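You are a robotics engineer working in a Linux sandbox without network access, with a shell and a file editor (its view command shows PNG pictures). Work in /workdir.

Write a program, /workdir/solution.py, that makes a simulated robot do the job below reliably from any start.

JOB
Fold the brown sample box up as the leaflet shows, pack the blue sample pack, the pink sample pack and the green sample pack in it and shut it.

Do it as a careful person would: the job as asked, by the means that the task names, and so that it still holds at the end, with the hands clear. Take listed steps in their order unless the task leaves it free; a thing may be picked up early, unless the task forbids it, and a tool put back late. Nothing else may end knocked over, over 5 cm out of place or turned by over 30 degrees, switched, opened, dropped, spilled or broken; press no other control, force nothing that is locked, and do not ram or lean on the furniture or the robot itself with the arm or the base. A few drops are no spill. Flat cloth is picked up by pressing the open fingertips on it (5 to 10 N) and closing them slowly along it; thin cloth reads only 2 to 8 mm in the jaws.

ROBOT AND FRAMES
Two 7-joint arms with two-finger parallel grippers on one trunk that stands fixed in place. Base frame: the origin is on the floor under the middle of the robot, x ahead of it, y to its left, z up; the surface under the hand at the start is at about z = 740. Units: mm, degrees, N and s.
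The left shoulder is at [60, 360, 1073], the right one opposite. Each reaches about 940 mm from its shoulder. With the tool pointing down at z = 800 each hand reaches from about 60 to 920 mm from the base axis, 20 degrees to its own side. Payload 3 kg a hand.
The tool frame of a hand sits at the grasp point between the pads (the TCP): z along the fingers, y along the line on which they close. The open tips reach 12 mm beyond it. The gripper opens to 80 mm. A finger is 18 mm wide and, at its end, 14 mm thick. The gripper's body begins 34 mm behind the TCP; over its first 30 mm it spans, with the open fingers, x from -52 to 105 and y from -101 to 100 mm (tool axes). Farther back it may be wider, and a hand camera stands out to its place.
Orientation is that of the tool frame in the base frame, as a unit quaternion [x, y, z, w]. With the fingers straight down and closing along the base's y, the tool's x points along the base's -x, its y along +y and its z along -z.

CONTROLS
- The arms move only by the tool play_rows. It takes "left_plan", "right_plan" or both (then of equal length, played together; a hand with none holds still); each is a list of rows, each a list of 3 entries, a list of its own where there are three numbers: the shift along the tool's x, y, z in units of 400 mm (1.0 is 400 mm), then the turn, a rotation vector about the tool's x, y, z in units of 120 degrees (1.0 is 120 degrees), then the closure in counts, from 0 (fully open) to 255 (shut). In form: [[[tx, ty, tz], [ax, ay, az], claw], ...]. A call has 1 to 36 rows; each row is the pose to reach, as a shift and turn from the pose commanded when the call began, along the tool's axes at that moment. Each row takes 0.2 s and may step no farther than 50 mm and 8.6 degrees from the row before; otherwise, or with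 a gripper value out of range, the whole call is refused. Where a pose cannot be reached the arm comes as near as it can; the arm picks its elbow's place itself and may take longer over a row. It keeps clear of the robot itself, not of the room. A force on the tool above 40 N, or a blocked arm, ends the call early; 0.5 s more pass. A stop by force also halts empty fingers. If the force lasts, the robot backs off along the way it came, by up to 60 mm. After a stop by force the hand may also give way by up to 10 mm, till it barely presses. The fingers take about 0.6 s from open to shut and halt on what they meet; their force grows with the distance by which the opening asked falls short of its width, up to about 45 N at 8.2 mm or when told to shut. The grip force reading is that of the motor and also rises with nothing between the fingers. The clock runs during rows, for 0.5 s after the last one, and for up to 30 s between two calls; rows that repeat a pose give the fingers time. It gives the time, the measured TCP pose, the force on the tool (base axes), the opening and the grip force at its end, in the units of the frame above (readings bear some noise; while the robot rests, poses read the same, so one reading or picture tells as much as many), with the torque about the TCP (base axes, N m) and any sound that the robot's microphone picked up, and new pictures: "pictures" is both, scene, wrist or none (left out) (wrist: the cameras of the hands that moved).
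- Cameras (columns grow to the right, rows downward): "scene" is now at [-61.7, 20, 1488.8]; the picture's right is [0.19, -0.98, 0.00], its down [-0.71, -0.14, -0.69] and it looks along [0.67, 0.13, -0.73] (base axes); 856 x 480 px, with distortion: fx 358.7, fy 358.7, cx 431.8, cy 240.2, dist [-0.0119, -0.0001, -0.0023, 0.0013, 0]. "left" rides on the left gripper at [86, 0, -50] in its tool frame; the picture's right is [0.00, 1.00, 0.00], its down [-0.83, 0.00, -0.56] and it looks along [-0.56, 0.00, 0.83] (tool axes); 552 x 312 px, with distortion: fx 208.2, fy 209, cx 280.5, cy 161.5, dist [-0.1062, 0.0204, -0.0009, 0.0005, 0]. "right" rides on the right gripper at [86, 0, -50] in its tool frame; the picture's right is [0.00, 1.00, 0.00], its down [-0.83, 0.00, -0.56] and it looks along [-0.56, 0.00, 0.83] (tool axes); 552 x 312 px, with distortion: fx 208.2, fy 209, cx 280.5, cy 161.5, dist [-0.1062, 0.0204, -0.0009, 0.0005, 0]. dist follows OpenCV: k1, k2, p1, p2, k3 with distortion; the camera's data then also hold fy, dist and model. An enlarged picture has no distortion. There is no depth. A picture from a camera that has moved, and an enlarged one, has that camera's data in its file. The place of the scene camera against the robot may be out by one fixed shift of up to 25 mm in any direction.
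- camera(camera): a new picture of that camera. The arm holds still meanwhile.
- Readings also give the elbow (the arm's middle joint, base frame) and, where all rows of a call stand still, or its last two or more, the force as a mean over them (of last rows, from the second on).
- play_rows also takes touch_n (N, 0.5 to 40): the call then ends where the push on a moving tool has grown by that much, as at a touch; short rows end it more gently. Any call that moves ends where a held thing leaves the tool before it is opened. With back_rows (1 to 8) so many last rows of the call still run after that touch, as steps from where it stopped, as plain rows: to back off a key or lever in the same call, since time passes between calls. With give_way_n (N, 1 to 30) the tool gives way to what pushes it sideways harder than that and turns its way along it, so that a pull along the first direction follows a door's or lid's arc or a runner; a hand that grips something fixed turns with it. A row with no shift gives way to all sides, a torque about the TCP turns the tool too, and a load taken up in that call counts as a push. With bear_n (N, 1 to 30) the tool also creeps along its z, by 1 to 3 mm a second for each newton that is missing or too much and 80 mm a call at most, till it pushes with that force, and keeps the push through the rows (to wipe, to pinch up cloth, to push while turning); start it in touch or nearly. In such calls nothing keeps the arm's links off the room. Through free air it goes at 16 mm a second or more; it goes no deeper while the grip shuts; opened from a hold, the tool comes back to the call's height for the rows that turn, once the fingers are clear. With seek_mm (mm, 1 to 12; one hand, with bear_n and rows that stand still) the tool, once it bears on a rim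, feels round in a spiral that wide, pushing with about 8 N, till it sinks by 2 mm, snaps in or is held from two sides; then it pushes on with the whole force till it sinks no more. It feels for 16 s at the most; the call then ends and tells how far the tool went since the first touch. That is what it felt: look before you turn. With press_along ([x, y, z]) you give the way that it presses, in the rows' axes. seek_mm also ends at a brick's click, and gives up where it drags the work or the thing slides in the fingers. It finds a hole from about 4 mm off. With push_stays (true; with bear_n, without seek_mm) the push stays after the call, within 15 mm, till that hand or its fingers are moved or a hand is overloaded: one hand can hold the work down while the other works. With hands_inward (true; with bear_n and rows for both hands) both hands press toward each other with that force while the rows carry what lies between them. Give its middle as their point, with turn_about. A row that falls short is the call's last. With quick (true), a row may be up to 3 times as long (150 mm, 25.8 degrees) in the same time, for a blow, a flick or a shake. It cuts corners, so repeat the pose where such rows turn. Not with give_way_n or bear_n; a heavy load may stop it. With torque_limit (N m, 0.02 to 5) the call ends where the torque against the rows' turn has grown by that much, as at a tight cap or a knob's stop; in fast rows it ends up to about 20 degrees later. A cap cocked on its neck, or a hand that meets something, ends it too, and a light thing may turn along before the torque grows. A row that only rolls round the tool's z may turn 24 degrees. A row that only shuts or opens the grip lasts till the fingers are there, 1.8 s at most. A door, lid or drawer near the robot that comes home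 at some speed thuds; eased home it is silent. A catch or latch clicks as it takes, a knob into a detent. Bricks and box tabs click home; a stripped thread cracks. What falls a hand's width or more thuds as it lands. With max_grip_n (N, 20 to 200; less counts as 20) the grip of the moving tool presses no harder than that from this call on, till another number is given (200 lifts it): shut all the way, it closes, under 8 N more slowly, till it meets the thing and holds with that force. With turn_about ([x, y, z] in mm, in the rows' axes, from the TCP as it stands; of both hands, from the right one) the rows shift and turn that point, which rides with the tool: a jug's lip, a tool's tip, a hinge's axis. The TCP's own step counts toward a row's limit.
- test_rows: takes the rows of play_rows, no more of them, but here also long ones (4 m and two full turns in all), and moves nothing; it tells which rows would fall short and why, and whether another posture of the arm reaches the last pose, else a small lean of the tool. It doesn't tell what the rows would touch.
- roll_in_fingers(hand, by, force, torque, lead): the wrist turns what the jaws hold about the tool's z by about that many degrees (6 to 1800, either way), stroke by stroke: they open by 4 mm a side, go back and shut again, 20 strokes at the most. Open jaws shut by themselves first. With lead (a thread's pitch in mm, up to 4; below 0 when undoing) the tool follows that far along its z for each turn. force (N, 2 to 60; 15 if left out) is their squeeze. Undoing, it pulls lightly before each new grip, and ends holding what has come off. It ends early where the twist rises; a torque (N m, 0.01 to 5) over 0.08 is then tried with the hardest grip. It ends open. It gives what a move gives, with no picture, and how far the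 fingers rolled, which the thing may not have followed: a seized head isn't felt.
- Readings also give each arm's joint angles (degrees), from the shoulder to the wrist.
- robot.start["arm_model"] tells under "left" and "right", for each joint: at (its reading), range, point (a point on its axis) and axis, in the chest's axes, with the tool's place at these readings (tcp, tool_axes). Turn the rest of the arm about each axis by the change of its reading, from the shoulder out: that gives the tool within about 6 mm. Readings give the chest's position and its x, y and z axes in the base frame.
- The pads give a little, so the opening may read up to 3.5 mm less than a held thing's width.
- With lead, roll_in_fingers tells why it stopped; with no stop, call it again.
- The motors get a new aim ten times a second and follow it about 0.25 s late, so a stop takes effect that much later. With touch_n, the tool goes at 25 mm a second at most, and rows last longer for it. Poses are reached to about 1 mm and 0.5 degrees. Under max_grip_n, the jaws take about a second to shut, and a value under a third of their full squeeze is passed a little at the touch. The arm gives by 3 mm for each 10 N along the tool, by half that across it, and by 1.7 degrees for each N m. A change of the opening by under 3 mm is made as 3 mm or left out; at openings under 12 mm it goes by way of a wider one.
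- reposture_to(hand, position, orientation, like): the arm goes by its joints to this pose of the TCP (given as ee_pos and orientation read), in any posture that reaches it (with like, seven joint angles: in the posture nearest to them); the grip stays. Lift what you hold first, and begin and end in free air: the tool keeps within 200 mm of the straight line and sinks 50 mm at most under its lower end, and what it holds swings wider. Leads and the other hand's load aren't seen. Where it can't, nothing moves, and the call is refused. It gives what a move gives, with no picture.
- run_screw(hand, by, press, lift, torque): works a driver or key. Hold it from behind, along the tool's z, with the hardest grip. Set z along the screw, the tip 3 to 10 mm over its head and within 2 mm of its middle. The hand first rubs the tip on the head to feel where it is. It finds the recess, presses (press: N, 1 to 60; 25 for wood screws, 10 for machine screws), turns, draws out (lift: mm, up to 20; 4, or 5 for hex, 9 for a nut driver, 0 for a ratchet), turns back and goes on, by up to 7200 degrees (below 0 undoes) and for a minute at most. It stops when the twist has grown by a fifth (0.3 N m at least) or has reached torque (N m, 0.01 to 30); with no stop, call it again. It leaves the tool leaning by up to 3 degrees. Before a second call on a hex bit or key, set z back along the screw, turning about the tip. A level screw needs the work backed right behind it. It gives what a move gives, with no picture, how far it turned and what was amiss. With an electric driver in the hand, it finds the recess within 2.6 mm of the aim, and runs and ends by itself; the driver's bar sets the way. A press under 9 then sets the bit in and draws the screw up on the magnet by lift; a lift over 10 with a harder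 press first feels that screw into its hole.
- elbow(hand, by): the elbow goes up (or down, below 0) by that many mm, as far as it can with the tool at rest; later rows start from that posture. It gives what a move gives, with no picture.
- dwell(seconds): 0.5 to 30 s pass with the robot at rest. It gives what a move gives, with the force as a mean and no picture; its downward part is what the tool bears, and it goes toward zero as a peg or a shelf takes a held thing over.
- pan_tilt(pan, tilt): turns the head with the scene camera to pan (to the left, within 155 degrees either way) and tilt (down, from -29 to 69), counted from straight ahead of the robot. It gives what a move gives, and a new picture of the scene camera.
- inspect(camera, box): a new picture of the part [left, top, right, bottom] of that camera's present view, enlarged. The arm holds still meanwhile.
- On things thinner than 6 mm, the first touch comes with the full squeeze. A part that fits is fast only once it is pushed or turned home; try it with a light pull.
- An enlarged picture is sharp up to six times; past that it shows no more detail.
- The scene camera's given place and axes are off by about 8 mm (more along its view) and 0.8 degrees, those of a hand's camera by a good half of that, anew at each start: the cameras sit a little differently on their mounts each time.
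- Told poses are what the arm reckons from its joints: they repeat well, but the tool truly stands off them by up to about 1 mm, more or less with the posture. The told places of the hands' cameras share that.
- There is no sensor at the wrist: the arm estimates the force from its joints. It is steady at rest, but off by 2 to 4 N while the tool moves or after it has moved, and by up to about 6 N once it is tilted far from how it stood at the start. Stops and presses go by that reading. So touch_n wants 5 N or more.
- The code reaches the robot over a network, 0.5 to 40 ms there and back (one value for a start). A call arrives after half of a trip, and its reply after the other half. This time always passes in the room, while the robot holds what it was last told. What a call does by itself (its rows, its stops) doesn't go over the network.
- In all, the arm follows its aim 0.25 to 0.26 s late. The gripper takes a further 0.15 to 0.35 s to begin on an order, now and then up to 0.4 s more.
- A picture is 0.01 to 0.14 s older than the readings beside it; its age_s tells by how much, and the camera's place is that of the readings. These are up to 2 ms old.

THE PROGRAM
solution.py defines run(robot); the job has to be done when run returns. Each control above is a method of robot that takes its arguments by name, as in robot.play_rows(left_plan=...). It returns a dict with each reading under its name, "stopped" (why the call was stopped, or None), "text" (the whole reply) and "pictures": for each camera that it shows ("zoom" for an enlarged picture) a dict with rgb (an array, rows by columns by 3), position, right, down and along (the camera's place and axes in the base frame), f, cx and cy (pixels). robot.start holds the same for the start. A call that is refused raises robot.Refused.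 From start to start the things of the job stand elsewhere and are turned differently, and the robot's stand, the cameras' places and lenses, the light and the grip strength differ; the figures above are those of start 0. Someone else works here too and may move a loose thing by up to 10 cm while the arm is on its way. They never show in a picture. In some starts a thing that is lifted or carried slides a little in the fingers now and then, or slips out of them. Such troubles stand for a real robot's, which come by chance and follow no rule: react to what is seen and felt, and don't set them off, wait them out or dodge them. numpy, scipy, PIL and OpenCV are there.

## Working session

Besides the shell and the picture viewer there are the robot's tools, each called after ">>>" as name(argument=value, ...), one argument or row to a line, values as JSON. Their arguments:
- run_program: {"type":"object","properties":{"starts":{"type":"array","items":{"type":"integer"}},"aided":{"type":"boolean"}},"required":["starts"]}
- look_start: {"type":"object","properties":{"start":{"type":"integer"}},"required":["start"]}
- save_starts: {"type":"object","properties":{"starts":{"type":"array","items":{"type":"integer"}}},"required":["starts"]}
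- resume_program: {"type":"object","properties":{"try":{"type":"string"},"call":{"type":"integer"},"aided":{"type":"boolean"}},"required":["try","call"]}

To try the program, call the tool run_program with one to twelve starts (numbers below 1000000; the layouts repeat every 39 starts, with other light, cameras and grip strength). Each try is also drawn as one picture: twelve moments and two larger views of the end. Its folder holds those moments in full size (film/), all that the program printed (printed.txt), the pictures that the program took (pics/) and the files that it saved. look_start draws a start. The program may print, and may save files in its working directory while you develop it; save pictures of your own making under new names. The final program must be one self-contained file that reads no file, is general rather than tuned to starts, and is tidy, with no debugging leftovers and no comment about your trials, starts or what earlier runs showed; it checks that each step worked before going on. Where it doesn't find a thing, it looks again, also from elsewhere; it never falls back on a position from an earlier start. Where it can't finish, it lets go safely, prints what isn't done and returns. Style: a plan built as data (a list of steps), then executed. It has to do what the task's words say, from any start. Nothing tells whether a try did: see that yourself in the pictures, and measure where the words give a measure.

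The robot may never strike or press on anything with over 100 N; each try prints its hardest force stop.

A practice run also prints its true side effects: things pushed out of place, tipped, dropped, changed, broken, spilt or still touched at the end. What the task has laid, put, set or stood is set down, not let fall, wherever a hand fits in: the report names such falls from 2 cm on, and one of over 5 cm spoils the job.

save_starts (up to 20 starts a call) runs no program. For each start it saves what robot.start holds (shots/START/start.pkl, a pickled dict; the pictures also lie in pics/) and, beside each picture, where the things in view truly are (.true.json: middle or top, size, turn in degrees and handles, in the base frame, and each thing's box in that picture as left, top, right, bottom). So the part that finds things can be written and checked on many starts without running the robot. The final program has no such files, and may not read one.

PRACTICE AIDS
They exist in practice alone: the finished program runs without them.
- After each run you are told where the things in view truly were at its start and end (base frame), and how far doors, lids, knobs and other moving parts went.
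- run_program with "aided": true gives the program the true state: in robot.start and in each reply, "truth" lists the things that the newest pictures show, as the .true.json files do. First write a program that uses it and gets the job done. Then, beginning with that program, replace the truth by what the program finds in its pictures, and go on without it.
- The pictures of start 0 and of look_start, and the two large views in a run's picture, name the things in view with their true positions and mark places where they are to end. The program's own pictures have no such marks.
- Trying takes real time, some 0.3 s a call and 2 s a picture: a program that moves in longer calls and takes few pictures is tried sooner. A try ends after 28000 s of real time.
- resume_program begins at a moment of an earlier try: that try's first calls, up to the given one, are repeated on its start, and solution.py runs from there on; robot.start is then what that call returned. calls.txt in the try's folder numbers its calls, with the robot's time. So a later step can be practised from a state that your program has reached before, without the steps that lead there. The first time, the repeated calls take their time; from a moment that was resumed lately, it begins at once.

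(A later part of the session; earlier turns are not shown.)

```bash
cd /workdir && ./fin && awk 'length>120{print FILENAME": "FNR}' solution.py; python3 -m pyflakes solution.py 2>&1 | head; cat src/b_eyes.py
```

```text
1727 solution.py
python3.13: No module named pyflakes


# ------------------------------------------------------------------------- model of the box

def mirrored(outline):
    return [(-x, y) for x, y in outline]


def symmetric(half):
    return half + mirrored(half[::-1])


def both_sides(name, parent, outline):
    """A pair of panels; {} in the parent's name stands for the side."""
    return {f'{side} {name}': (parent.format(side), points)
            for side, points in (('near', outline), ('far', mirrored(outline)))}


# Each panel's parent and its outline on the flat blank, from one end of its crease to the other.
# The crease between the floor and the back wall stays on the table, and their angles count from it.
OUTLINES = {
    'floor': ('table', symmetric([(91.5, 81.6), (91.5, -81.6)])),
    **both_sides('side', 'floor', [(91.5, -78.2), (139.6, -78.2), (139.6, 78.2), (91.5, 78.2)]),
    **both_sides('front ear', '{} side', [(95, -78.2), (95, -139), (127.7, -139), (137.7, -119), (137.7, -78.2)]),
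    **both_sides('back ear', '{} side', [(95, 78.2), (95, 134), (127.7, 134), (137.7, 114), (137.7, 78.2)]),
    'front wall': ('floor', symmetric([(93, -81.6), (93, -129.7)])),
    'wall top': ('front wall', symmetric([(88.5, -129.7), (88.5, -136.5)])),
    'inner wall': ('wall top', symmetric([(88.5, -136.5), (86, -184.5)])),
    'back wall': ('table', symmetric([(91.5, 81.6), (91.5, 129.7)])),
    'lid': ('back wall', symmetric([(87, 129.7), (87, 282.7)])),
    **both_sides('wing', 'lid', [(87, 133.5), (101, 141), (116, 158), (127, 180), (127, 262), (87, 276)]),
    'flap': ('lid', symmetric([(83, 282.7), (70.5, 322)])),
}


class Panel:
    """A convex piece of the blank, in the box frame as it lies flat."""

    def __init__(self, parent, outline):
        points = np.array([(x, y, CARD / 2) for x, y in outline])
        edges = np.roll(points, -1, axis=0) - points
        normals = np.cross(edges, UP) / np.linalg.norm(edges, axis=1, keepdims=True)
        self.normals = normals * np.sign(normals[0] @ (points[0] - points.mean(0)))
        self.limits = (self.normals * points).sum(1)
        self.parent, self.hinge = parent, points[0]
        self.axis = np.cross(UP, self.normals[-1])
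        self.corners = np.concatenate([points - UP * CARD / 2, points + UP * CARD / 2])
        samples = [(start + unit(edge) * way, normal) for start, edge, normal in zip(points, edges, self.normals)
                   for way in np.arange(RIM_STEP / 2, np.linalg.norm(edge), RIM_STEP)]
        self.rim, self.outward = map(np.array, zip(*samples))

    def contains(self, points):
        return (points @ self.normals.T < self.limits).all(1)

    def rim_clear_of(self, panels, distance):
        """The points of the rim, and their normals, that have none of these panels so far beyond them."""
        free = ~np.any([panel.contains(self.rim + self.outward * distance) for panel in panels], axis=0)
        return self.rim[free], self.outward[free]


RIM_STEP = 2.5
PANELS = {name: Panel(*entry) for name, entry in OUTLINES.items()}
CUT_EDGES = {name: panel.rim_clear_of(PANELS.values(), 0.3) for name, panel in PANELS.items()}
BLANK_OUTLINE = [np.concatenate(part) for part in zip(*(p.rim_clear_of(PANELS.values(), 9) for p in PANELS.values()))]


def placed_panels(box, angles):
    """Turn and shift that take each panel from the flat blank to the base frame."""
    places = {}
    for name, panel in PANELS.items():
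        (R, shift), fold = places.get(panel.parent, (box.R, box.origin)), turn(panel.axis, angles[name])
        places[name] = R @ fold, shift + R @ (panel.hinge - fold @ panel.hinge)
    return places


def solids(places):
    return [PANELS[name].corners @ R.T + shift for name, (R, shift) in places.items()]


def visible_cut_edges(places, eye):
    """Points on the cut edges that can be seen from eye, and how squarely each one is seen."""
    points = np.concatenate([CUT_EDGES[name][0] @ R.T + shift for name, (R, shift) in places.items()])
    normals = np.concatenate([CUT_EDGES[name][1] @ R.T for name, (R, _) in places.items()])
    rays = (eye - points) / np.linalg.norm(eye - points, axis=1, keepdims=True)
    facing = (rays * normals).sum(1)
    points, rays, facing = points[facing > 0], rays[facing > 0], facing[facing > 0]
    for name, (R, shift) in places.items():
        start, way = (points - shift) @ R, rays @ R
        length = (CARD / 2 - start[:, 2]) / (way[:, 2] + 1e-9)
        facing[(length > 0.5) & PANELS[name].contains(start + way * length[:, None])] = 0
    return points, facing


class Pack(Frame):
    """A pack with the middle of its underside so far over the table, and one end raised by pitch."""

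    def __init__(self, x, y, yaw, underside=0.0, pitch=0.0):
        super().__init__(x, y, yaw)
        self.underside, self.pitch = underside, pitch

    def corners(self):
        signs = [(a, b, c) for a in (-1, 1) for b in (-1, 1) for c in (-1, 1)]
        corners = signs * (vec(*PACK) / 2 - 0.7) @ turn((0, 1, 0), self.pitch)
        return self.to_base(corners + UP * (self.underside + PACK[2] / 2))


# ---------------------------------------------------------------------------------- pictures

# A tint is a pair of log colour ratios, which shade and exposure leave alone; these count from the table's.
TINT_AXES = np.array([(0.75, 1), (-1, 0), (0.25, -1)], np.float32)
ROOM_TINT = (0.065, 0.05)       # the median of a wide view
TINTS = {'table': (0, 0), 'card': (0.12, 0.5), 'blue': (-0.11, -0.52), 'pink': (0.32, 0.22), 'green': (-0.24, -0.09)}

GRID = 4.0       # mm per cell in a map of the table
MAP_X, MAP_Y = np.meshgrid(np.arange(150, 1100, GRID), np.arange(-900, 750, GRID), indexing='ij')


def sample(image, pixels, outside=0.0):
    pixels = np.asarray(pixels, np.float32)
    grid = pixels if pixels.ndim == 3 else pixels[None]
    values = cv2.remap(image, grid, None, cv2.INTER_LINEAR, borderValue=outside)
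    return values.reshape(pixels.shape[:-1] + image.shape[2:])


def filled(shape, outlines):
    """A mask of the convex hulls of these sets of pixels."""
    mask = np.zeros(shape, np.uint8)
    for pixels in outlines:
        cv2.fillConvexPoly(mask, cv2.convexHull((np.clip(pixels, -4000, 4000) * 16).astype(np.int32)), 1, shift=4)
    return mask


def disc(radius):
    return cv2.getStructuringElement(cv2.MORPH_ELLIPSE, (2 * radius + 1,) * 2)


def climb(score, start, steps, halvings=3):
    """Searches along one value after the other, in ever smaller steps; gives the best values and their score."""
    values, best = np.array(start, float), score(start)
    for level in range(halvings + 1):
        for _ in range(6):
            before = best
            for step in np.diag(steps)[np.flatnonzero(steps)] / 2 ** level:
                for sign in (1, -1):
                    while (trial := score(values + sign * step)) > best:
                        values, best = values + sign * step, trial
            if best == before:
                break
    return values, best


class Camera:
    """What is learnt about a camera: how it sits on its mount (shift, then turn) and the tint it gives the table."""

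    def __init__(self, spread):
        self.spread, self.error, self.tint = np.repeat(spread, 3), np.zeros(6), np.zeros(2)


class View:
    """A picture without distortion, and the camera that took it."""

    def __init__(self, picture, camera):
        self.camera, rgb = camera, picture['rgb']
        fx, fy = picture['f'], picture.get('fy', picture['f'])
        self.K = np.array([(fx, 0, picture['cx']), (0, fy, picture['cy']), (0, 0, 1)])
        if 'dist' in picture:
            rgb = cv2.undistort(rgb, self.K, vec(*picture['dist']))
        self.told_place = vec(*picture['position'])
        self.told_axes = np.column_stack([picture[axis] for axis in ('right', 'down', 'along')])
        levels = np.log(cv2.GaussianBlur(rgb.astype(np.float32), (0, 0), 0.8) + 4)
        self.shape, self.light, self.tint = rgb.shape[:2], levels.mean(2), levels @ TINT_AXES
        self.correct(camera.error)

    def correct(self, error):
        self.eye = self.told_place + self.told_axes @ error[:3]
        self.axes = self.told_axes @ Rotation.from_rotvec(np.radians(error[3:])).as_matrix()

    def project(self, points):
        rays = (points - self.eye) @ self.axes @ self.K.T
        return rays[..., :2] / np.maximum(rays[..., 2:], 1)

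    def on_level(self, rays, height):
        return self.eye + rays * (TABLE + height - self.eye[2]) / np.minimum(rays[..., 2:], -1e-3)

    def points_at(self, pixels, height):
        return self.on_level(np.insert(pixels, 2, 1, axis=-1) @ np.linalg.inv(self.K).T @ self.axes.T, height)

    def from_above(self, image, height=0):
        return sample(image, self.project(np.dstack([MAP_X, MAP_Y, np.full_like(MAP_X, TABLE + height)])))

    def likeness(self, name):
        """From 1 for pixels of this tint to -1 for those of another one."""
        tint = self.tint - self.camera.tint.astype(np.float32)
        off = {n: np.hypot(tint[..., 0] - a, tint[..., 1] - b) for n, (a, b) in TINTS.items()}
        own, size = off.pop(name), np.hypot(*TINTS[name])
        rival = np.minimum(np.min(list(off.values()), axis=0), size)
        return np.clip((rival - own) / size * 1.6, -1, 1).astype(np.float32)

    def covered(self, bodies):
        return filled(self.shape, [self.project(corners) for corners in bodies])

    def learn_tint(self, card):
        self.camera.tint = np.median(self.tint[self.covered(card) > 0], axis=0) - TINTS['card']


# ---------------------------------------------------------------------------- finding the box

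def search_table(view, angles, near, yaws):
    """Where on the table a box of this shape covers most card, to a few mm and degrees, and what share."""
    half = int(360 / GRID)
    card = np.pad(view.from_above(view.likeness('card')), half)
    found = []
    for yaw in yaws:
        shadows = [view.on_level(corners - view.eye, 0) - near.origin
                   for corners in solids(placed_panels(Frame(near.x, near.y, yaw), angles))]
        stencil = filled((2 * half + 1,) * 2, [points[:, 1::-1] / GRID + half for points in shadows])
        _, score, _, (column, line) = cv2.minMaxLoc(cv2.matchTemplate(card, stencil.astype(np.float32), cv2.TM_CCORR))
        found.append((score - abs(wrap(yaw - near.yaw)), Frame(MAP_X[line, column], MAP_Y[line, column], yaw),
                      score / stencil.sum()))
    return max(found, key=lambda entry: entry[0])[1:]


Fit = namedtuple('Fit', 'score box angles')


class BoxMatcher:
    """Scores a box against an enlarged picture: card within its outline, dotted flutes along its cut edges."""

    def __init__(self, view):
        self.view, self.card = view, view.likeness('card')
        xx, yy, xy = (cv2.Sobel(view.light, cv2.CV_32F, *order) for order in ((2, 0), (0, 2), (1, 1)))
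        dots = cv2.GaussianBlur(np.sqrt(np.abs(xx * yy - xy * xy)), (0, 0), 1.3)
        self.flutes = np.minimum(dots, 0.4) * cv2.dilate((self.card > 0).astype(np.uint8), disc(3)) - 0.08

    def score(self, box, angles):
        places = placed_panels(box, angles)
        mask = self.view.covered(solids(places))
        points, facing = visible_cut_edges(places, self.view.eye)
        edges = sample(self.flutes, self.view.project(points)) @ np.minimum(2 * facing, 1)
        return cv2.mean(self.card, mask)[0] * cv2.countNonZero(mask) + 80 * edges

    def refine(self, box, angles, names, step):
        def unpack(values):
            return Frame(*values[:3]), {**angles, **dict(zip(names, values[3:]))}

        values, score = climb(lambda v: self.score(*unpack(v)), [box.x, box.y, box.yaw] + [angles[n] for n in names],
                              step * vec(1, 1, 0.5, *[1.5] * len(names)), 2)
        return Fit(score, *unpack(values))

    def fit(self, box, angles, loose):
        """Each loose panel is tried at all angles, and taken to be at another one only for a clear gain."""
        score, box, angles = self.refine(box, angles, [], 3)
        for name in loose:
            trials = [{**angles, name: angle} for angle in np.arange(0, 112, 2.5)]
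            gains = [self.score(box, trial) - 4 * min(abs(trial[name] - angles[name]), 20) for trial in trials]
            if max(gains) > score:
                angles = trials[np.argmax(gains)]
                score = self.score(box, angles)
        return self.refine(box, angles, loose, 1.5)


def outline_in(view, blank, reach_px):
    """Points of the flat blank's outline, with the place and the normal of the edge that the view shows for each."""
    points, outward = BLANK_OUTLINE
    hidden_face = ((view.eye - blank.to_base(points)) * (outward @ blank.R.T)).sum(1) < 0
    points = points + UP * CARD / 2 * hidden_face[:, None]
    pixels = view.project(blank.to_base(points))
    along = view.project(blank.to_base(points + np.cross(UP, outward))) - pixels
    normals = along[:, ::-1] * (1, -1) / np.linalg.norm(along, axis=1, keepdims=True)
    normals *= np.sign(((view.project(blank.to_base(points + outward)) - pixels) * normals).sum(1, keepdims=True))
    ways = np.linspace(-reach_px, reach_px, 41)
    profiles = sample(view.likeness('card'), pixels[:, None] + ways[:, None] * normals[:, None], np.nan)
    clean = (profiles[:, :5].mean(1) > 0.4) & (profiles[:, -5:].mean(1) < -0.4) & np.isfinite(profiles).all(1)
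    edge = pixels + normals * reach_px * profiles.mean(1, keepdims=True)
    return points[clean], edge[clean], normals[clean]


def calibrate(views, blanks):
    """Finds the blank's place and each camera's error together, from the outline in all the views."""
    cameras = list(dict.fromkeys(view.camera for view in views))
    spread = np.concatenate([camera.spread for camera in cameras])

    def misses(values):
        blank, errors = Frame(*values[:3]), dict(zip(cameras, values[3:].reshape(-1, 6)))
        found = [values[3:] / spread]
        for view, (points, edge, normals) in zip(views, outlines):
            view.correct(errors[view.camera])
            off = ((view.project(blank.to_base(points)) - edge) * normals).sum(1)
            found.append(0.5 * off / (1 + off ** 2) ** 0.25)
        return np.concatenate(found)

    values = np.concatenate([(blanks[-1].x, blanks[-1].y, blanks[-1].yaw)] + [camera.error for camera in cameras])
    for reach_px in (9, 5, 4):
        outlines = [outline_in(view, blank, reach_px) for view, blank in zip(views, blanks)]
        values = least_squares(misses, values).x
        miss = np.sqrt(np.mean(misses(values) ** 2))
        blanks = [Frame(*values[:3])] * len(views)
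    for camera, error in zip(cameras, values[3:].reshape(-1, 6)):
        camera.error = error
    return blanks[0] if miss < 0.4 and min(len(points) for points, _, _ in outlines) > 100 else None


def bare_table(view):
    """The cells of the map that show the table, which is greener than what is round it."""
    redness = view.from_above(view.tint[..., 0] - np.float32(view.camera.tint[0]) - 0.03)
    return cv2.GaussianBlur(redness, (0, 0), 1.0) < -0.002


def table_edges(table):
    """x of the table's front edge and y of its left one."""
    xs, ys = MAP_X[:, 0], MAP_Y[0]
    share = table[:, (ys > -600) & (ys < 280)].mean(1)
    steps = (share[6:] - share[:-6])[xs[3:-3] < 650]
    front = xs[3 + np.argmax(np.convolve(steps, np.ones(5), 'same'))] + 12     # its front face is in view too
    share = table[(xs > front + 10) & (xs < front + 300)].mean(0)
    steps = (share[:-6] - share[6:]) * (ys[3:-3] > 150)
    return front, ys[3 + np.argmax(np.convolve(steps, np.ones(5), 'same'))]


# -------------------------------------------------------------------------- finding the packs

def pack_patches(view, allowed, height=PACK[2]):
    """For each colour, the hull of the patch at an allowed place that has the most of it."""
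    patches, taken = {}, np.zeros(view.shape, np.uint8)
    for colour in ('pink', 'green', 'blue'):       # blue comes last: all labels have a blue band
        likeness = view.likeness(colour)
        pixels = cv2.medianBlur(((likeness > 0) & (taken == 0)).astype(np.uint8), 3)
        _, labels, stats, _ = cv2.connectedComponentsWithStats(cv2.dilate(pixels, disc(6)))
        most = 450       # mm2
        for label in np.flatnonzero(stats[1:, cv2.CC_STAT_AREA] > 250) + 1:
            patch = (labels == label) & (pixels > 0)
            hull = cv2.convexHull(np.argwhere(patch)[:, ::-1].astype(np.float32))[:, 0]
            points, fill = view.points_at(hull, height), likeness[patch].sum() / max(cv2.contourArea(hull), 1)
            area = cv2.contourArea(points[:, :2].astype(np.float32))
            if fill > 0.15 and most < area * fill and area < 15000 and allowed(points.mean(0)):
                most, patches[colour] = area * fill, hull
        if colour in patches:
            taken |= cv2.dilate(filled(view.shape, [patches[colour]]), disc(1))
    return patches


def rough_pack(view, patch, underside=0):
    (x, y), (a, b), angle = cv2.minAreaRect(view.points_at(patch, underside + 13)[:, :2].astype(np.float32))
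    return Pack(x, y, angle if a > b else angle + 90, underside)


class Sighting:
    """A pack's patch in a view; hidden marks where something nearer may cover more of it."""

    def __init__(self, view, patch, hidden=0):
        inside = filled(view.shape, [patch])
        self.view, self.area = view, inside.sum()
        self.worth = cv2.GaussianBlur(np.where(inside, 1, hidden - 1.0).astype(np.float32), (0, 0), 1.0)

    def score(self, pack):
        mask = self.view.covered([pack.corners()])
        return cv2.mean(self.worth, mask)[0] * cv2.countNonZero(mask) / self.area


def fit_pack(sightings, guess, steps):
    """Lays the pack's outline on its patches; steps are along it, across it, in yaw, in height and in pitch."""
    def unpack(values):
        return Pack(*guess.to_base((*values[:2], 0))[:2], *values[2:])

    values, score = climb(lambda v: np.mean([sighting.score(unpack(v)) for sighting in sightings]),
                          (0, 0, guess.yaw, guess.underside, guess.pitch), steps)
    return unpack(values), score


# -------------------------------------------------------------------------------------- eyes

class Eyes:
    """Keeps track of the table, the box and the packs."""

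    def __init__(self, arms):
        self.arms = arms
        self.cameras = {'scene': Camera((15, 0.8)), 'left': Camera((4, 0.45)), 'right': Camera((4, 0.45))}
        self.edge = self.left = self.box = None     # the table's front edge and left edge, the box frame
        self.obstacles = None                       # points taken up by the leaflet, or beyond the table
        self.angles, self.packs, self.sightings = dict.fromkeys(PANELS, 0.0), {}, {}
        self.window = self.card_seen = None         # the last close look at the box

    def view(self, camera):
        return View(self.arms.call('camera', camera=camera)['pictures'][camera], self.cameras[camera])

    def enlarged(self):
        reply = self.arms.call('inspect', camera='scene', box=self.window)
        return View(reply['pictures']['zoom'], self.cameras['scene'])

    def close_look(self, wide, bodies):
        pixels = wide.project(np.concatenate(bodies))
        size = np.array([250, 140])
        corner = np.clip((pixels.min(0) + pixels.max(0) - size) / 2, 0, wide.shape[::-1] - size).astype(int)
        self.window = [*corner.tolist(), *(corner + size).tolist()]
        view = self.enlarged()
        self.card_seen = cv2.dilate((view.likeness('card') > -0.3).astype(np.uint8), disc(2))
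        return view

    def box_in_place(self):
        """A box that has been moved shows card where there was none."""
        fresh = ((self.enlarged().likeness('card') > 0.4) & (self.card_seen == 0)).astype(np.uint8)
        return cv2.morphologyEx(fresh, cv2.MORPH_OPEN, disc(1)).sum() < 200

    def view_from_above(self, hand, target, bearing):
        """The hand's camera looks at target from this bearing, as far as the arm reaches."""
        way = target[:2] + 110 * heading(bearing) - SHOULDER[hand]
        place = SHOULDER[hand] + unit(way) * min(np.linalg.norm(way), 740)
        self.arms.travel({hand: Pose(vec(*place, TABLE + 240), axes(-UP, vec(*(place - target[:2]), 0)), 80)}, 240)
        self.arms.wait(0.5)
        return self.view(hand)

    def panned_views(self):
        for pan in (-4, -4, -35, 25):
            yield View(self.arms.call('pan_tilt', pan=pan, tilt=48)['pictures']['scene'], self.cameras['scene'])

    def find_blank(self):
        for wide in self.panned_views():
            wide.camera.tint = np.median(wide.tint, axis=(0, 1)) - ROOM_TINT
            blank, share = search_table(wide, self.angles, Frame(600, -100, 180), range(0, 360, 3))
            if share > 0.5:
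                return wide, blank
        raise Trouble('the flat box is nowhere to be seen')

    def blank_in(self, view, rough):
        """The card also tells the camera's colour cast."""
        view.learn_tint(solids(placed_panels(rough, self.angles)))
        blank, _ = search_table(view, self.angles, rough, rough.yaw + np.arange(-4, 5))
        view.learn_tint(solids(placed_panels(blank, self.angles)))
        return blank

    def survey(self):
        """Finds the flat blank, and learns the cameras' errors by looking at it from several sides."""
        for _ in range(3):
            wide, rough = self.find_blank()
            views = [self.close_look(wide, solids(placed_panels(rough, self.angles)))]
            for hand, bearings in (('right', (290, 225, 160)), ('left', (110, 190))):
                views += [self.view_from_above(hand, rough.to_base((0, 70, 0)), bearing) for bearing in bearings]
                self.arms.park(hand)
            if self.box_in_place():
                self.box = calibrate(views, [self.blank_in(view, rough) for view in views])
                if self.box:
                    return self.map_table()
        raise Trouble('the views of the flat box do not agree')

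    def map_table(self):
        view = self.view('scene')
        table = bare_table(view)
        self.edge, self.left = table_edges(table)
        self.look()
        bodies = solids(placed_panels(self.box, self.angles)) + [pack.corners() for pack in self.packs.values()]
        known = view.from_above(cv2.dilate(view.covered(bodies), disc(2))) > 0
        unknown = (~table & ~known & (MAP_X > self.edge + 100)).astype(np.uint8)
        large = cv2.morphologyEx(unknown, cv2.MORPH_OPEN, disc(10)) > 0
        self.obstacles = np.column_stack([MAP_X[large], MAP_Y[large]])

    def find_box(self, guesses):
        """A wide view that shows the box and, for each guess at its angles, its rough place and how well it fits."""
        for wide in chain([self.view('scene')], self.panned_views()):
            found = [(*search_table(wide, angles, self.box, self.box.yaw + np.arange(-180, 180, 4)), angles)
                     for angles in guesses]
            if max(share for _, share, _ in found) > 0.3:
                return wide, found
        raise Trouble('the box is nowhere to be seen')

    def look(self, shapes=()):
        """Measures the box and the packs anew; shapes are the angles that some panels may have got to."""
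        loose = [name for name in PANELS if shapes and all(name in shape for shape in shapes)]
        if self.angles['back wall'] > 10 and 'back wall' not in loose:
            loose.insert(0, 'back wall')      # it sags under the lid's weight
        wide, found = self.find_box([{**self.angles, **shape} for shape in ({}, *shapes)])
        box, _, angles = max(found, key=lambda entry: entry[1])
        close = self.close_look(wide, solids(placed_panels(box, angles)))
        matcher = BoxMatcher(close)
        fits = [matcher.fit(box, angles, loose) for box, _, angles in found]
        _, self.box, self.angles = max(fits, key=lambda fit: fit.score)
        if self.angles['lid'] < 10:
            self.find_packs(wide, close)

    def on_table(self, point, margin=-35):
        return self.edge + margin < point[0] < self.edge + 560 and -800 < point[1] < self.left - margin

    def in_tray(self, pack):
        x, y, _ = self.box.to_local(pack.origin)
        return abs(x) < SIDE_X and abs(y) < END_Y

    def lying_flat(self, view, patch):
        return rough_pack(view, patch, CARD * self.in_tray(rough_pack(view, patch)))

    def packs_in(self, view):
        """The packs that lie wholly within the view, taken to lie flat, each with its sighting."""
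        def distance(points):
            return np.linalg.norm((points.mean(0) - view.eye)[:2])

        patches, found = pack_patches(view, self.on_table), {}
        walls = [body for body in solids(placed_panels(self.box, self.angles)) if body[:, 2].max() > TABLE + 15]
        rough = {colour: self.lying_flat(view, patch) for colour, patch in patches.items()}
        for colour, patch in patches.items():
            if patch.min() > 3 and (patch.max(0) < np.subtract(view.shape[::-1], 4)).all():
                nearer = [body for body in walls + [pack.corners() for pack in rough.values()]
                          if distance(body) < distance(rough[colour].corners()) - 10]
                sighting = Sighting(view, patch, view.covered(nearer))
                found[colour] = fit_pack([sighting], rough[colour], (4, 4, 4, 0, 0))[0], sighting
        return found

    def find_packs(self, *views):
        """Later views count for more.  A pack in the tray may be covered; for any other, the left hand looks round."""
        found = {c: (pack, self.sightings[c]) for c, pack in self.packs.items() if self.in_tray(pack)}
        for view in views:
            found.update(self.packs_in(view))
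        for x, y, bearing in ((170, 300, 150), (170, 50, 150), (330, 100, 130), (170, -250, 120)):
            if len(found) < len(COLOURS):
                found = {**self.packs_in(self.view_from_above('left', vec(self.edge + x, y), bearing)), **found}
        self.arms.park()
        if len(found) < len(COLOURS):
            raise Trouble(' and '.join(f'the {c} pack' for c in COLOURS if c not in found) + ' cannot be found')
        for colour in COLOURS:
            self.packs[colour], self.sightings[colour] = found[colour]

    def pack_below(self, hand, colour):
        """A pack whose outline is not that of a flat one leans on something; the earlier view then helps."""
        view, last = self.view(hand), self.packs[colour]
        patch = pack_patches(view, lambda point: np.linalg.norm(point - last.origin) < 200).get(colour)
        if patch is None:
            raise Trouble(f'the {colour} pack is no longer there')
        sighting, start = Sighting(view, patch), rough_pack(view, patch, 25)
        pack, score = fit_pack([sighting], self.lying_flat(view, patch), (4, 4, 4, 0, 0))
        if score < 0.86:
            both = [sighting, self.sightings[colour]]
            fits = [fit_pack(both, Pack(start.x, start.y, yaw, 25, 25), (4,) * 5) for yaw in range(0, 360, 45)]
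            raised, better = max(fits, key=lambda fit: fit[1])
            if better > score and raised.underside > pack.underside + 5:
                pack = raised
        self.packs[colour] = pack
        return pack

    def pack_in_hand(self, hand, colour):
        """Where the held pack is; it may have slid along the pads."""
        view, pose = self.view(hand), self.arms.measured(hand)
        yaw = np.degrees(np.arctan2(pose.R[1, 0], pose.R[0, 0]))
        held = Pack(*pose.p[:2], yaw, pose.p[2] - TABLE - TIP - GRIP_HEIGHT)
        patch = pack_patches(view, lambda point: True, held.underside + PACK[2] / 2).get(colour)
        if patch is None or self.packs[colour].pitch:
            return held
        return fit_pack([Sighting(view, patch)], held, (6, 0, 0, 0, 0))[0]
```

>>> run_program(
  starts=[3034,3036,3037,3038,3039,3003,3006,3008,3010,3013,3016,3019],
  aided=false,
)

```text
start 3034: the program ran to its end; ended at 731 s after 383 calls; force stops 0; side effects: none; picture: runs/112_start3034/film.png
truly, at the start (base frame, mm): brown sample box middle [641.0, -136.0, 741.0], turned -149.0 degrees; blue sample pack middle [607.0, 206.0, 749.0], turned -6.0 degrees; brown sample box inside top [642.0, -137.0, 743.0], turned -149.0 degrees; pink sample pack middle [796.0, 250.0, 749.0], turned 131.0 degrees; green sample pack middle [762.0, 109.0, 749.0], turned 80.0 degrees; brown sample box inner wall middle [559.0, 2.0, 741.0], turned to 0.0 degrees (shut 90.0, open 0.0); brown sample box wall top middle [573.0, -21.0, 741.0], turned to -0.0 degrees (shut 90.0, open 0.0); brown sample box left front ear middle [685.0, 16.0, 741.0], turned to -0.0 degrees (shut 90.0, open 0.0); brown sample box right side middle [542.0, -195.0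, 741.0], turned to 0.0 degrees (shut 90.0, open 0.0); brown sample box front wall middle [587.0, -45.0, 741.0], turned to -0.0 degrees (shut 90.0, open 0.0); brown sample box right front ear middle [487.0, -103.0, 741.0], turned to -0.0 degrees (shut 90.0, open 0.0); brown sample box right back ear middle [596.0, -285.0, 741.0], turned to 0.0 degrees (shut 90.0, open 0.0); brown sample box back wall middle [695.0, -227.0, 741.0], turned to -0.0 degrees (shut 90.0, open 0.0); brown sample box right lid wing middle [658.0, -370.0, 741.0], turned to 0.0 degrees (shut 90.0, open 0.0); brown sample box left side middle [740.0, -77.0, 741.0], turned to 0.0 degrees (shut 90.0, open 0.0); brown sample box lid middle [747.0, -313.0, 741.0], turned to 0.0 degrees (shut 90.0, open 0.0)
truly, at the end (base frame, mm): brown sample box middle [600.0, -37.0, 741.0], turned 180.0 degrees; blue sample pack middle [650.0, -38.0, 752.0], turned 89.0 degrees; pink sample pack middle [610.0, -37.0, 752.0], turned 89.0 degrees; green sample pack middle [558.0, -36.0, 752.0], turned 89.0 degrees; brown sample box right back ear middle [535.0, -115.0, 766.0], turned to 89.8 degrees (shut 90.0, open 0.0); brown sample box back wall middle [600.0, -120.0, 766.0], turned to 87.6 degrees (shut 90.0, open 0.0)
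truly, parts that move: brown sample box inner wall turns from 90 (shut) to 0 (open) degrees: 0 at the start, -0.2 to 111.5 on the way, 96.3 at the end; brown sample box wall top turns from 90 (shut) to 0 (open) degrees: -0 at the start, -0.4 to 88 on the way, 82.8 at the end; brown sample box left front ear turns from 90 (shut) to 0 (open) degrees: -0 at the start, -7.4 to 137.2 on the way, 89.6 at the end; brown sample box right side turns from 90 (shut) to 0 (open) degrees: 0 at the start, 0 to 137.1 on the way, 89.6 at the end; brown sample box front wall turns from 90 (shut) to 0 (open) degrees: -0 at the start, -0.5 to 90.8 on the way, 89.4 at the end; brown sample box right front ear turns from 90 (shut) to 0 (open) degrees: -0 at the start, -5.4 to 135.8 on the way, 89.6 at the end; brown sample box right back ear turns from 90 (shut) to 0 (open) degrees: 0 at the start, -5.4 to 167.4 on the way, 89.8 at the end; brown sample box back wall turns from 90 (shut) to 0 (open) degrees: -0 at the start, -0.9 to 90.5 on the way, 87.6 at the end

start 3036: the program ran to its end; ended at 708 s after 371 calls; force stops 0; side effects: none; picture: runs/112_start3036/film.png
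truly, at the start (base frame, mm): brown sample box middle [549.0, -33.0, 741.0], turned 145.0 degrees; blue sample pack middle [435.0, 219.0, 749.0], turned 145.0 degrees; brown sample box inside top [548.0, -34.0, 743.0], turned 145.0 degrees; pink sample pack middle [607.0, 288.0, 749.0], turned -156.0 degrees; green sample pack middle [726.0, 190.0, 749.0], turned -84.0 degrees; brown sample box left back ear middle [583.0, -185.0, 741.0], turned to 0.0 degrees (shut 90.0, open 0.0); brown sample box left side middle [644.0, -99.0, 741.0], turned to 0.0 degrees (shut 90.0, open 0.0); brown sample box back wall middle [488.0, -120.0, 741.0], turned to -0.0 degrees (shut 90.0, open 0.0); brown sample box left lid wing middle [516.0, -265.0, 741.0], turned to 0.0 degrees (shut 90.0, open 0.0); brown sample box left front ear middle [705.0, -11.0, 741.0], turned to -0.0 degrees (shut 90.0, open 0.0); brown sample box lid middle [431.0, -202.0, 741.0], turned to 0.0 degrees (shut 90.0, open 0.0); brown sample box front wall middle [609.0, 54.0, 741.0], turned to -0.0 degrees (shut 90.0, open 0.0); leaflet middle [853.0, -100.0, 873.0], turned -87.0 degrees; brown sample box right front ear middle [515.0, 121.0, 741.0], turned to -0.0 degrees (shut 90.0, open 0.0); brown sample box right back ear middle [394.0, -53.0, 741.0], turned to 0.0 degrees (shut 90.0, open 0.0); brown sample box right side middle [454.0, 33.0, 741.0], turned to 0.0 degrees (shut 90.0, open 0.0)
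truly, at the end (base frame, mm): brown sample box middle [493.0, -42.0, 741.0], turned 179.0 degrees; blue sample pack middle [545.0, -46.0, 752.0], turned 88.0 degrees; brown sample box inside top [493.0, -44.0, 743.0], turned 179.0 degrees; pink sample pack middle [505.0, -46.0, 752.0], turned -92.0 degrees; green sample pack middle [451.0, -44.0, 752.0], turned -92.0 degrees; brown sample box back wall middle [491.0, -125.0, 766.0], turned to 87.6 degrees (shut 90.0, open 0.0); brown sample box right back ear middle [427.0, -119.0, 766.0], turned to 89.9 degrees (shut 90.0, open 0.0); brown sample box left back ear middle [556.0, -122.0, 766.0], turned to 89.4 degrees (shut 90.0, open 0.0)
truly, parts that move: brown sample box left back ear turns from 90 (shut) to 0 (open) degrees: 0 at the start, -6.2 to 161.5 on the way, 89.4 at the end; brown sample box left side turns from 90 (shut) to 0 (open) degrees: 0 at the start, 0 to 137.5 on the way, 89.6 at the end; brown sample box back wall turns from 90 (shut) to 0 (open) degrees: -0 at the start, -0.1 to 90.5 on the way, 87.6 at the end; brown sample box left lid wing turns from 90 (shut) to 0 (open) degrees: 0 at the start, 0 to 159.4 on the way, 91.7 at the end; brown sample box left front ear turns from 90 (shut) to 0 (open) degrees: -0 at the start, -6.2 to 135.1 on the way, 89.6 at the end; brown sample box lid turns from 90 (shut) to 0 (open) degrees: 0 at the start, -1.1 to 94.8 on the way, 94.8 at the end; brown sample box front wall turns from 90 (shut) to 0 (open) degrees: -0 at the start, -1.1 to 90.6 on the way, 89.5 at the end; brown sample box right front ear turns from 90 (shut) to 0 (open) degrees: -0 at the start, -6.4 to 136.2 on the way, 89.6 at the end

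start 3037: the program ran to its end; ended at 720 s after 379 calls; force stops 0; side effects: none; picture: runs/112_start3037/film.png
truly, at the start (base frame, mm): brown sample box middle [687.0, -129.0, 741.0], turned -172.0 degrees; blue sample pack middle [614.0, 216.0, 749.0], turned 0.0 degrees; brown sample box inside top [687.0, -130.0, 743.0], turned -172.0 degrees; pink sample pack middle [705.0, 126.0, 749.0], turned -3.0 degrees; green sample pack middle [661.0, 338.0, 749.0], turned 3.0 degrees; brown sample box right side middle [572.0, -145.0, 741.0], turned to 0.0 degrees (shut 90.0, open 0.0); brown sample box right back ear middle [588.0, -250.0, 741.0], turned to 0.0 degrees (shut 90.0, open 0.0); brown sample box back wall middle [702.0, -233.0, 741.0], turned to -0.0 degrees (shut 90.0, open 0.0); brown sample box right front ear middle [557.0, -39.0, 741.0], turned to -0.0 degrees (shut 90.0, open 0.0); brown sample box front wall middle [671.0, -24.0, 741.0], turned to -0.0 degrees (shut 90.0, open 0.0); brown sample box right lid wing middle [613.0, -351.0, 741.0], turned to 0.0 degrees (shut 90.0, open 0.0); brown sample box wall top middle [668.0, 3.0, 741.0], turned to -0.0 degrees (shut 90.0, open 0.0); brown sample box lid middle [717.0, -333.0, 741.0], turned to 0.0 degrees (shut 90.0, open 0.0); brown sample box inner wall middle [664.0, 30.0, 741.0], turned to 0.0 degrees (shut 90.0, open 0.0); brown sample box left side middle [801.0, -112.0, 741.0], turned to 0.0 degrees (shut 90.0, open 0.0); brown sample box left back ear middle [816.0, -216.0, 741.0], turned to 0.0 degrees (shut 90.0, open 0.0)
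truly, at the end (base frame, mm): brown sample box middle [575.0, -40.0, 741.0], turned 179.0 degrees; blue sample pack middle [626.0, -46.0, 752.0], turned 87.0 degrees; brown sample box inside top [575.0, -42.0, 743.0], turned 179.0 degrees; pink sample pack middle [585.0, -45.0, 752.0], turned 87.0 degrees; green sample pack middle [534.0, -42.0, 752.0], turned 88.0 degrees; brown sample box right back ear middle [510.0, -117.0, 766.0], turned to 89.6 degrees (shut 90.0, open 0.0); brown sample box back wall middle [574.0, -123.0, 766.0], turned to 87.5 degrees (shut 90.0, open 0.0); brown sample box left back ear middle [639.0, -119.0, 766.0], turned to 89.6 degrees (shut 90.0, open 0.0)
truly, parts that move: brown sample box right side turns from 90 (shut) to 0 (open) degrees: 0 at the start, 0 to 138 on the way, 89.6 at the end; brown sample box right back ear turns from 90 (shut) to 0 (open) degrees: 0 at the start, -7.1 to 161.6 on the way, 89.6 at the end; brown sample box back wall turns from 90 (shut) to 0 (open) degrees: -0 at the start, -0.8 to 90.5 on the way, 87.5 at the end; brown sample box right front ear turns from 90 (shut) to 0 (open) degrees: -0 at the start, -7.2 to 136.6 on the way, 89.6 at the end; brown sample box front wall turns from 90 (shut) to 0 (open) degrees: -0 at the start, -0 to 90.8 on the way, 89.5 at the end; brown sample box right lid wing turns from 90 (shut) to 0 (open) degrees: 0 at the start, -0.1 to 157.8 on the way, 90.8 at the end; brown sample box wall top turns from 90 (shut) to 0 (open) degrees: -0 at the start, -0.4 to 87.8 on the way, 83.1 at the end; brown sample box lid turns from 90 (shut) to 0 (open) degrees: 0 at the start, -1.1 to 94.4 on the way, 94.4 at the end

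start 3038: the program ran to its end; ended at 706 s after 364 calls; force stops 0; side effects: none; picture: runs/112_start3038/film.png
truly, at the start (base frame, mm): brown sample box middle [658.0, -112.0, 741.0], turned -180.0 degrees; blue sample pack middle [572.0, 310.0, 749.0], turned -19.0 degrees; brown sample box inside top [658.0, -114.0, 743.0], turned -180.0 degrees; pink sample pack middle [715.0, 179.0, 749.0], turned 132.0 degrees; green sample pack middle [816.0, 301.0, 749.0], turned 162.0 degrees; brown sample box right back ear middle [543.0, -218.0, 741.0], turned to 0.0 degrees (shut 90.0, open 0.0); brown sample box right side middle [543.0, -113.0, 741.0], turned to 0.0 degrees (shut 90.0, open 0.0); brown sample box back wall middle [659.0, -218.0, 741.0], turned to -0.0 degrees (shut 90.0, open 0.0); brown sample box right lid wing middle [554.0, -322.0, 741.0], turned to 0.0 degrees (shut 90.0, open 0.0); brown sample box lid middle [659.0, -319.0, 741.0], turned to 0.0 degrees (shut 90.0, open 0.0); brown sample box inner wall middle [658.0, 48.0, 741.0], turned to 0.0 degrees (shut 90.0, open 0.0); brown sample box right front ear middle [542.0, -5.0, 741.0], turned to -0.0 degrees (shut 90.0, open 0.0); brown sample box front wall middle [658.0, -7.0, 741.0], turned to -0.0 degrees (shut 90.0, open 0.0); brown sample box left back ear middle [774.0, -217.0, 741.0], turned to 0.0 degrees (shut 90.0, open 0.0); brown sample box wall top middle [658.0, 21.0, 741.0], turned to -0.0 degrees (shut 90.0, open 0.0); brown sample box left side middle [774.0, -112.0, 741.0], turned to 0.0 degrees (shut 90.0, open 0.0)
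truly, at the end (base frame, mm): brown sample box middle [603.0, -36.0, 741.0], turned 180.0 degrees; blue sample pack middle [655.0, -39.0, 752.0], turned -91.0 degrees; pink sample pack middle [615.0, -46.0, 752.0], turned 89.0 degrees; green sample pack middle [562.0, -37.0, 752.0], turned 89.0 degrees; brown sample box right back ear middle [538.0, -114.0, 766.0], turned to 89.5 degrees (shut 90.0, open 0.0); brown sample box back wall middle [602.0, -119.0, 766.0], turned to 87.5 degrees (shut 90.0, open 0.0)
truly, parts that move: brown sample box right back ear turns from 90 (shut) to 0 (open) degrees: 0 at the start, -4.3 to 166.3 on the way, 89.5 at the end; brown sample box right side turns from 90 (shut) to 0 (open) degrees: 0 at the start, 0 to 136.6 on the way, 89.6 at the end; brown sample box back wall turns from 90 (shut) to 0 (open) degrees: -0 at the start, -0.8 to 90.5 on the way, 87.5 at the end; brown sample box right lid wing turns from 90 (shut) to 0 (open) degrees: 0 at the start, -1.1 to 160 on the way, 92.3 at the end; brown sample box lid turns from 90 (shut) to 0 (open) degrees: 0 at the start, -1.1 to 94.9 on the way, 94.9 at the end; brown sample box inner wall turns from 90 (shut) to 0 (open) degrees: 0 at the start, 0 to 111.7 on the way, 96 at the end; brown sample box right front ear turns from 90 (shut) to 0 (open) degrees: -0 at the start, -4.3 to 135.8 on the way, 89.6 at the end; brown sample box front wall turns from 90 (shut) to 0 (open) degrees: -0 at the start, -0 to 91 on the way, 89.4 at the end

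start 3039: the program ran to its end; ended at 875 s after 474 calls; force stops 2, the hardest at 40 N; side effects: none; picture: runs/112_start3039/film.png
truly, at the start (base frame, mm): brown sample box middle [698.0, -204.0, 741.0], turned 147.0 degrees; blue sample pack middle [538.0, 200.0, 749.0], turned -40.0 degrees; brown sample box inside top [697.0, -206.0, 743.0], turned 147.0 degrees; pink sample pack middle [680.0, 62.0, 749.0], turned -105.0 degrees; green sample pack middle [809.0, 80.0, 749.0], turned -26.0 degrees; brown sample box right back ear middle [544.0, -229.0, 741.0], turned to 0.0 degrees (shut 90.0, open 0.0); brown sample box right lid wing middle [495.0, -322.0, 741.0], turned to 0.0 degrees (shut 90.0, open 0.0); brown sample box right side middle [601.0, -141.0, 741.0], turned to 0.0 degrees (shut 90.0, open 0.0); brown sample box back wall middle [640.0, -293.0, 741.0], turned to -0.0 degrees (shut 90.0, open 0.0); brown sample box lid middle [585.0, -377.0, 741.0], turned to 0.0 degrees (shut 90.0, open 0.0); brown sample box right front ear middle [660.0, -51.0, 741.0], turned to -0.0 degrees (shut 90.0, open 0.0); brown sample box lid flap middle [533.0, -457.0, 741.0], turned to 0.0 degrees (shut 90.0, open 0.0); brown sample box front wall middle [756.0, -116.0, 741.0], turned to -0.0 degrees (shut 90.0, open 0.0); brown sample box left back ear middle [737.0, -356.0, 741.0], turned to 0.0 degrees (shut 90.0, open 0.0); brown sample box left lid wing middle [672.0, -437.0, 741.0], turned to 0.0 degrees (shut 90.0, open 0.0); brown sample box wall top middle [771.0, -93.0, 741.0], turned to -0.0 degrees (shut 90.0, open 0.0)
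truly, at the end (base frame, mm): brown sample box middle [571.0, -46.0, 741.0], turned 178.0 degrees; blue sample pack middle [621.0, -51.0, 752.0], turned -92.0 degrees; pink sample pack middle [581.0, -51.0, 752.0], turned -92.0 degrees; green sample pack middle [530.0, -47.0, 752.0], turned -93.0 degrees; brown sample box right back ear middle [503.0, -121.0, 766.0], turned to 89.7 degrees (shut 90.0, open 0.0); brown sample box back wall middle [568.0, -128.0, 766.0], turned to 87.6 degrees (shut 90.0, open 0.0); brown sample box left back ear middle [632.0, -127.0, 766.0], turned to 89.6 degrees (shut 90.0, open 0.0)
truly, parts that move: brown sample box right back ear turns from 90 (shut) to 0 (open) degrees: 0 at the start, -6.3 to 169.1 on the way, 89.7 at the end; brown sample box right lid wing turns from 90 (shut) to 0 (open) degrees: 0 at the start, -0.1 to 157.7 on the way, 90.8 at the end; brown sample box right side turns from 90 (shut) to 0 (open) degrees: 0 at the start, 0 to 137.6 on the way, 89.6 at the end; brown sample box back wall turns from 90 (shut) to 0 (open) degrees: -0 at the start, -0.4 to 90.5 on the way, 87.6 at the end; brown sample box lid turns from 90 (shut) to 0 (open) degrees: 0 at the start, -1.1 to 94.9 on the way, 94.9 at the end; brown sample box right front ear turns from 90 (shut) to 0 (open) degrees: -0 at the start, -6.4 to 135.1 on the way, 89.6 at the end; brown sample box lid flap turns from 90 (shut) to 0 (open) degrees: 0 at the start, 0 to 105.2 on the way, 84.8 at the end; brown sample box front wall turns from 90 (shut) to 0 (open) degrees: -0 at the start, -1.1 to 90.8 on the way, 89.4 at the end
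fold the near side up: stopped in row 2 (right hand): the force on the tool passed its limit at 40 N (the readings are from after the stop); the commanded pose is now the measured one
pack the blue pack: stopped in row 4 (left hand): the held thing left the tool; the commanded pose is now the measured one
pack the blue pack: stopped in row 4 (left hand): the held thing left the tool; the commanded pose is now the measured one
shut the lid: stopped in row 2 (left hand): the force on the tool passed its limit at 40 N (the readings are from after the stop); the commanded pose is now the measured one

start 3003: the program ran to its end; ended at 747 s after 391 calls; force stops 0; side effects: none; picture: runs/112_start3003/film.png
truly, at the start (base frame, mm): brown sample box middle [584.0, -14.0, 741.0], turned 164.0 degrees; blue sample pack middle [631.0, 333.0, 749.0], turned -32.0 degrees; brown sample box inside top [584.0, -16.0, 743.0], turned 164.0 degrees; pink sample pack middle [495.0, 218.0, 749.0], turned 74.0 degrees; green sample pack middle [853.0, 239.0, 749.0], turned -73.0 degrees; brown sample box left back ear middle [666.0, -147.0, 741.0], turned to 0.0 degrees (shut 90.0, open 0.0); brown sample box left lid wing middle [627.0, -245.0, 741.0], turned to 0.0 degrees (shut 90.0, open 0.0); brown sample box back wall middle [555.0, -116.0, 741.0], turned to -0.0 degrees (shut 90.0, open 0.0); brown sample box lid middle [527.0, -212.0, 741.0], turned to -0.0 degrees (shut 90.0, open 0.0); brown sample box left side middle [695.0, -46.0, 741.0], turned to 0.0 degrees (shut 90.0, open 0.0); brown sample box lid flap middle [500.0, -305.0, 741.0], turned to 0.0 degrees (shut 90.0, open 0.0); brown sample box right lid wing middle [425.0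, -186.0, 741.0], turned to 0.0 degrees (shut 90.0, open 0.0); brown sample box right back ear middle [444.0, -83.0, 741.0], turned to 0.0 degrees (shut 90.0, open 0.0); brown sample box inner wall middle [628.0, 140.0, 741.0], turned to 0.0 degrees (shut 90.0, open 0.0); brown sample box right side middle [473.0, 18.0, 741.0], turned to -0.0 degrees (shut 90.0, open 0.0); brown sample box right front ear middle [503.0, 121.0, 741.0], turned to -0.0 degrees (shut 90.0, open 0.0)
truly, at the end (base frame, mm): brown sample box middle [580.0, -37.0, 741.0], turned 178.0 degrees; blue sample pack middle [630.0, -36.0, 752.0], turned -92.0 degrees; pink sample pack middle [589.0, -40.0, 752.0], turned 88.0 degrees; green sample pack middle [539.0, -33.0, 752.0], turned -92.0 degrees; brown sample box right back ear middle [512.0, -113.0, 766.0], turned to 89.6 degrees (shut 90.0, open 0.0); brown sample box back wall middle [577.0, -120.0, 766.0], turned to 87.5 degrees (shut 90.0, open 0.0)
truly, parts that move: brown sample box left back ear turns from 90 (shut) to 0 (open) degrees: 0 at the start, -6.7 to 164.7 on the way, 89.6 at the end; brown sample box left lid wing turns from 90 (shut) to 0 (open) degrees: 0 at the start, 0 to 158.2 on the way, 90.6 at the end; brown sample box back wall turns from 90 (shut) to 0 (open) degrees: -0 at the start, -0.8 to 90.5 on the way, 87.5 at the end; brown sample box lid turns from 90 (shut) to 0 (open) degrees: -0 at the start, -1.1 to 94.9 on the way, 94.9 at the end; brown sample box left side turns from 90 (shut) to 0 (open) degrees: 0 at the start, 0 to 137.8 on the way, 89.6 at the end; brown sample box lid flap turns from 90 (shut) to 0 (open) degrees: 0 at the start, 0 to 103.7 on the way, 84.8 at the end; brown sample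 box right lid wing turns from 90 (shut) to 0 (open) degrees: 0 at the start, 0 to 154.9 on the way, 88.9 at the end; brown sample box right back ear turns from 90 (shut) to 0 (open) degrees: 0 at the start, -5.7 to 165.5 on the way, 89.6 at the end

start 3006: the program ran to its end; ended at 772 s after 418 calls; force stops 0; side effects: none; picture: runs/112_start3006/film.png
truly, at the start (base frame, mm): brown sample box middle [628.0, -247.0, 741.0], turned 162.0 degrees; blue sample pack middle [483.0, 98.0, 749.0], turned 145.0 degrees; brown sample box inside top [627.0, -248.0, 743.0], turned 162.0 degrees; pink sample pack middle [651.0, 172.0, 749.0], turned -127.0 degrees; green sample pack middle [713.0, 68.0, 749.0], turned -165.0 degrees; brown sample box right side middle [518.0, -210.0, 741.0], turned to 0.0 degrees (shut 90.0, open 0.0); brown sample box right back ear middle [485.0, -310.0, 741.0], turned to 0.0 degrees (shut 90.0, open 0.0); brown sample box right front ear middle [552.0, -108.0, 741.0], turned to -0.0 degrees (shut 90.0, open 0.0); brown sample box back wall middle [594.0, -347.0, 741.0], turned to -0.0 degrees (shut 90.0, open 0.0); brown sample box front wall middle [661.0, -146.0, 741.0], turned to -0.0 degrees (shut 90.0, open 0.0); brown sample box wall top middle [670.0, -120.0, 741.0], turned to -0.0 degrees (shut 90.0, open 0.0); brown sample box right lid wing middle [461.0, -412.0, 741.0], turned to 0.0 degrees (shut 90.0, open 0.0); brown sample box inner wall middle [678.0, -95.0, 741.0], turned to 0.0 degrees (shut 90.0, open 0.0); brown sample box lid middle [562.0, -442.0, 741.0], turned to 0.0 degrees (shut 90.0, open 0.0); brown sample box left side middle [737.0, -283.0, 741.0], turned to 0.0 degrees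 (shut 90.0, open 0.0); brown sample box left back ear middle [704.0, -383.0, 741.0], turned to 0.0 degrees (shut 90.0, open 0.0)
truly, at the end (base frame, mm): brown sample box middle [572.0, -39.0, 741.0], turned 179.0 degrees; blue sample pack middle [621.0, -43.0, 752.0], turned 88.0 degrees; pink sample pack middle [581.0, -44.0, 752.0], turned -92.0 degrees; green sample pack middle [532.0, -41.0, 752.0], turned -91.0 degrees; brown sample box right back ear middle [506.0, -116.0, 766.0], turned to 89.7 degrees (shut 90.0, open 0.0); brown sample box back wall middle [570.0, -121.0, 766.0], turned to 87.9 degrees (shut 90.0, open 0.0); brown sample box left back ear middle [635.0, -118.0, 766.0], turned to 89.4 degrees (shut 90.0, open 0.0)
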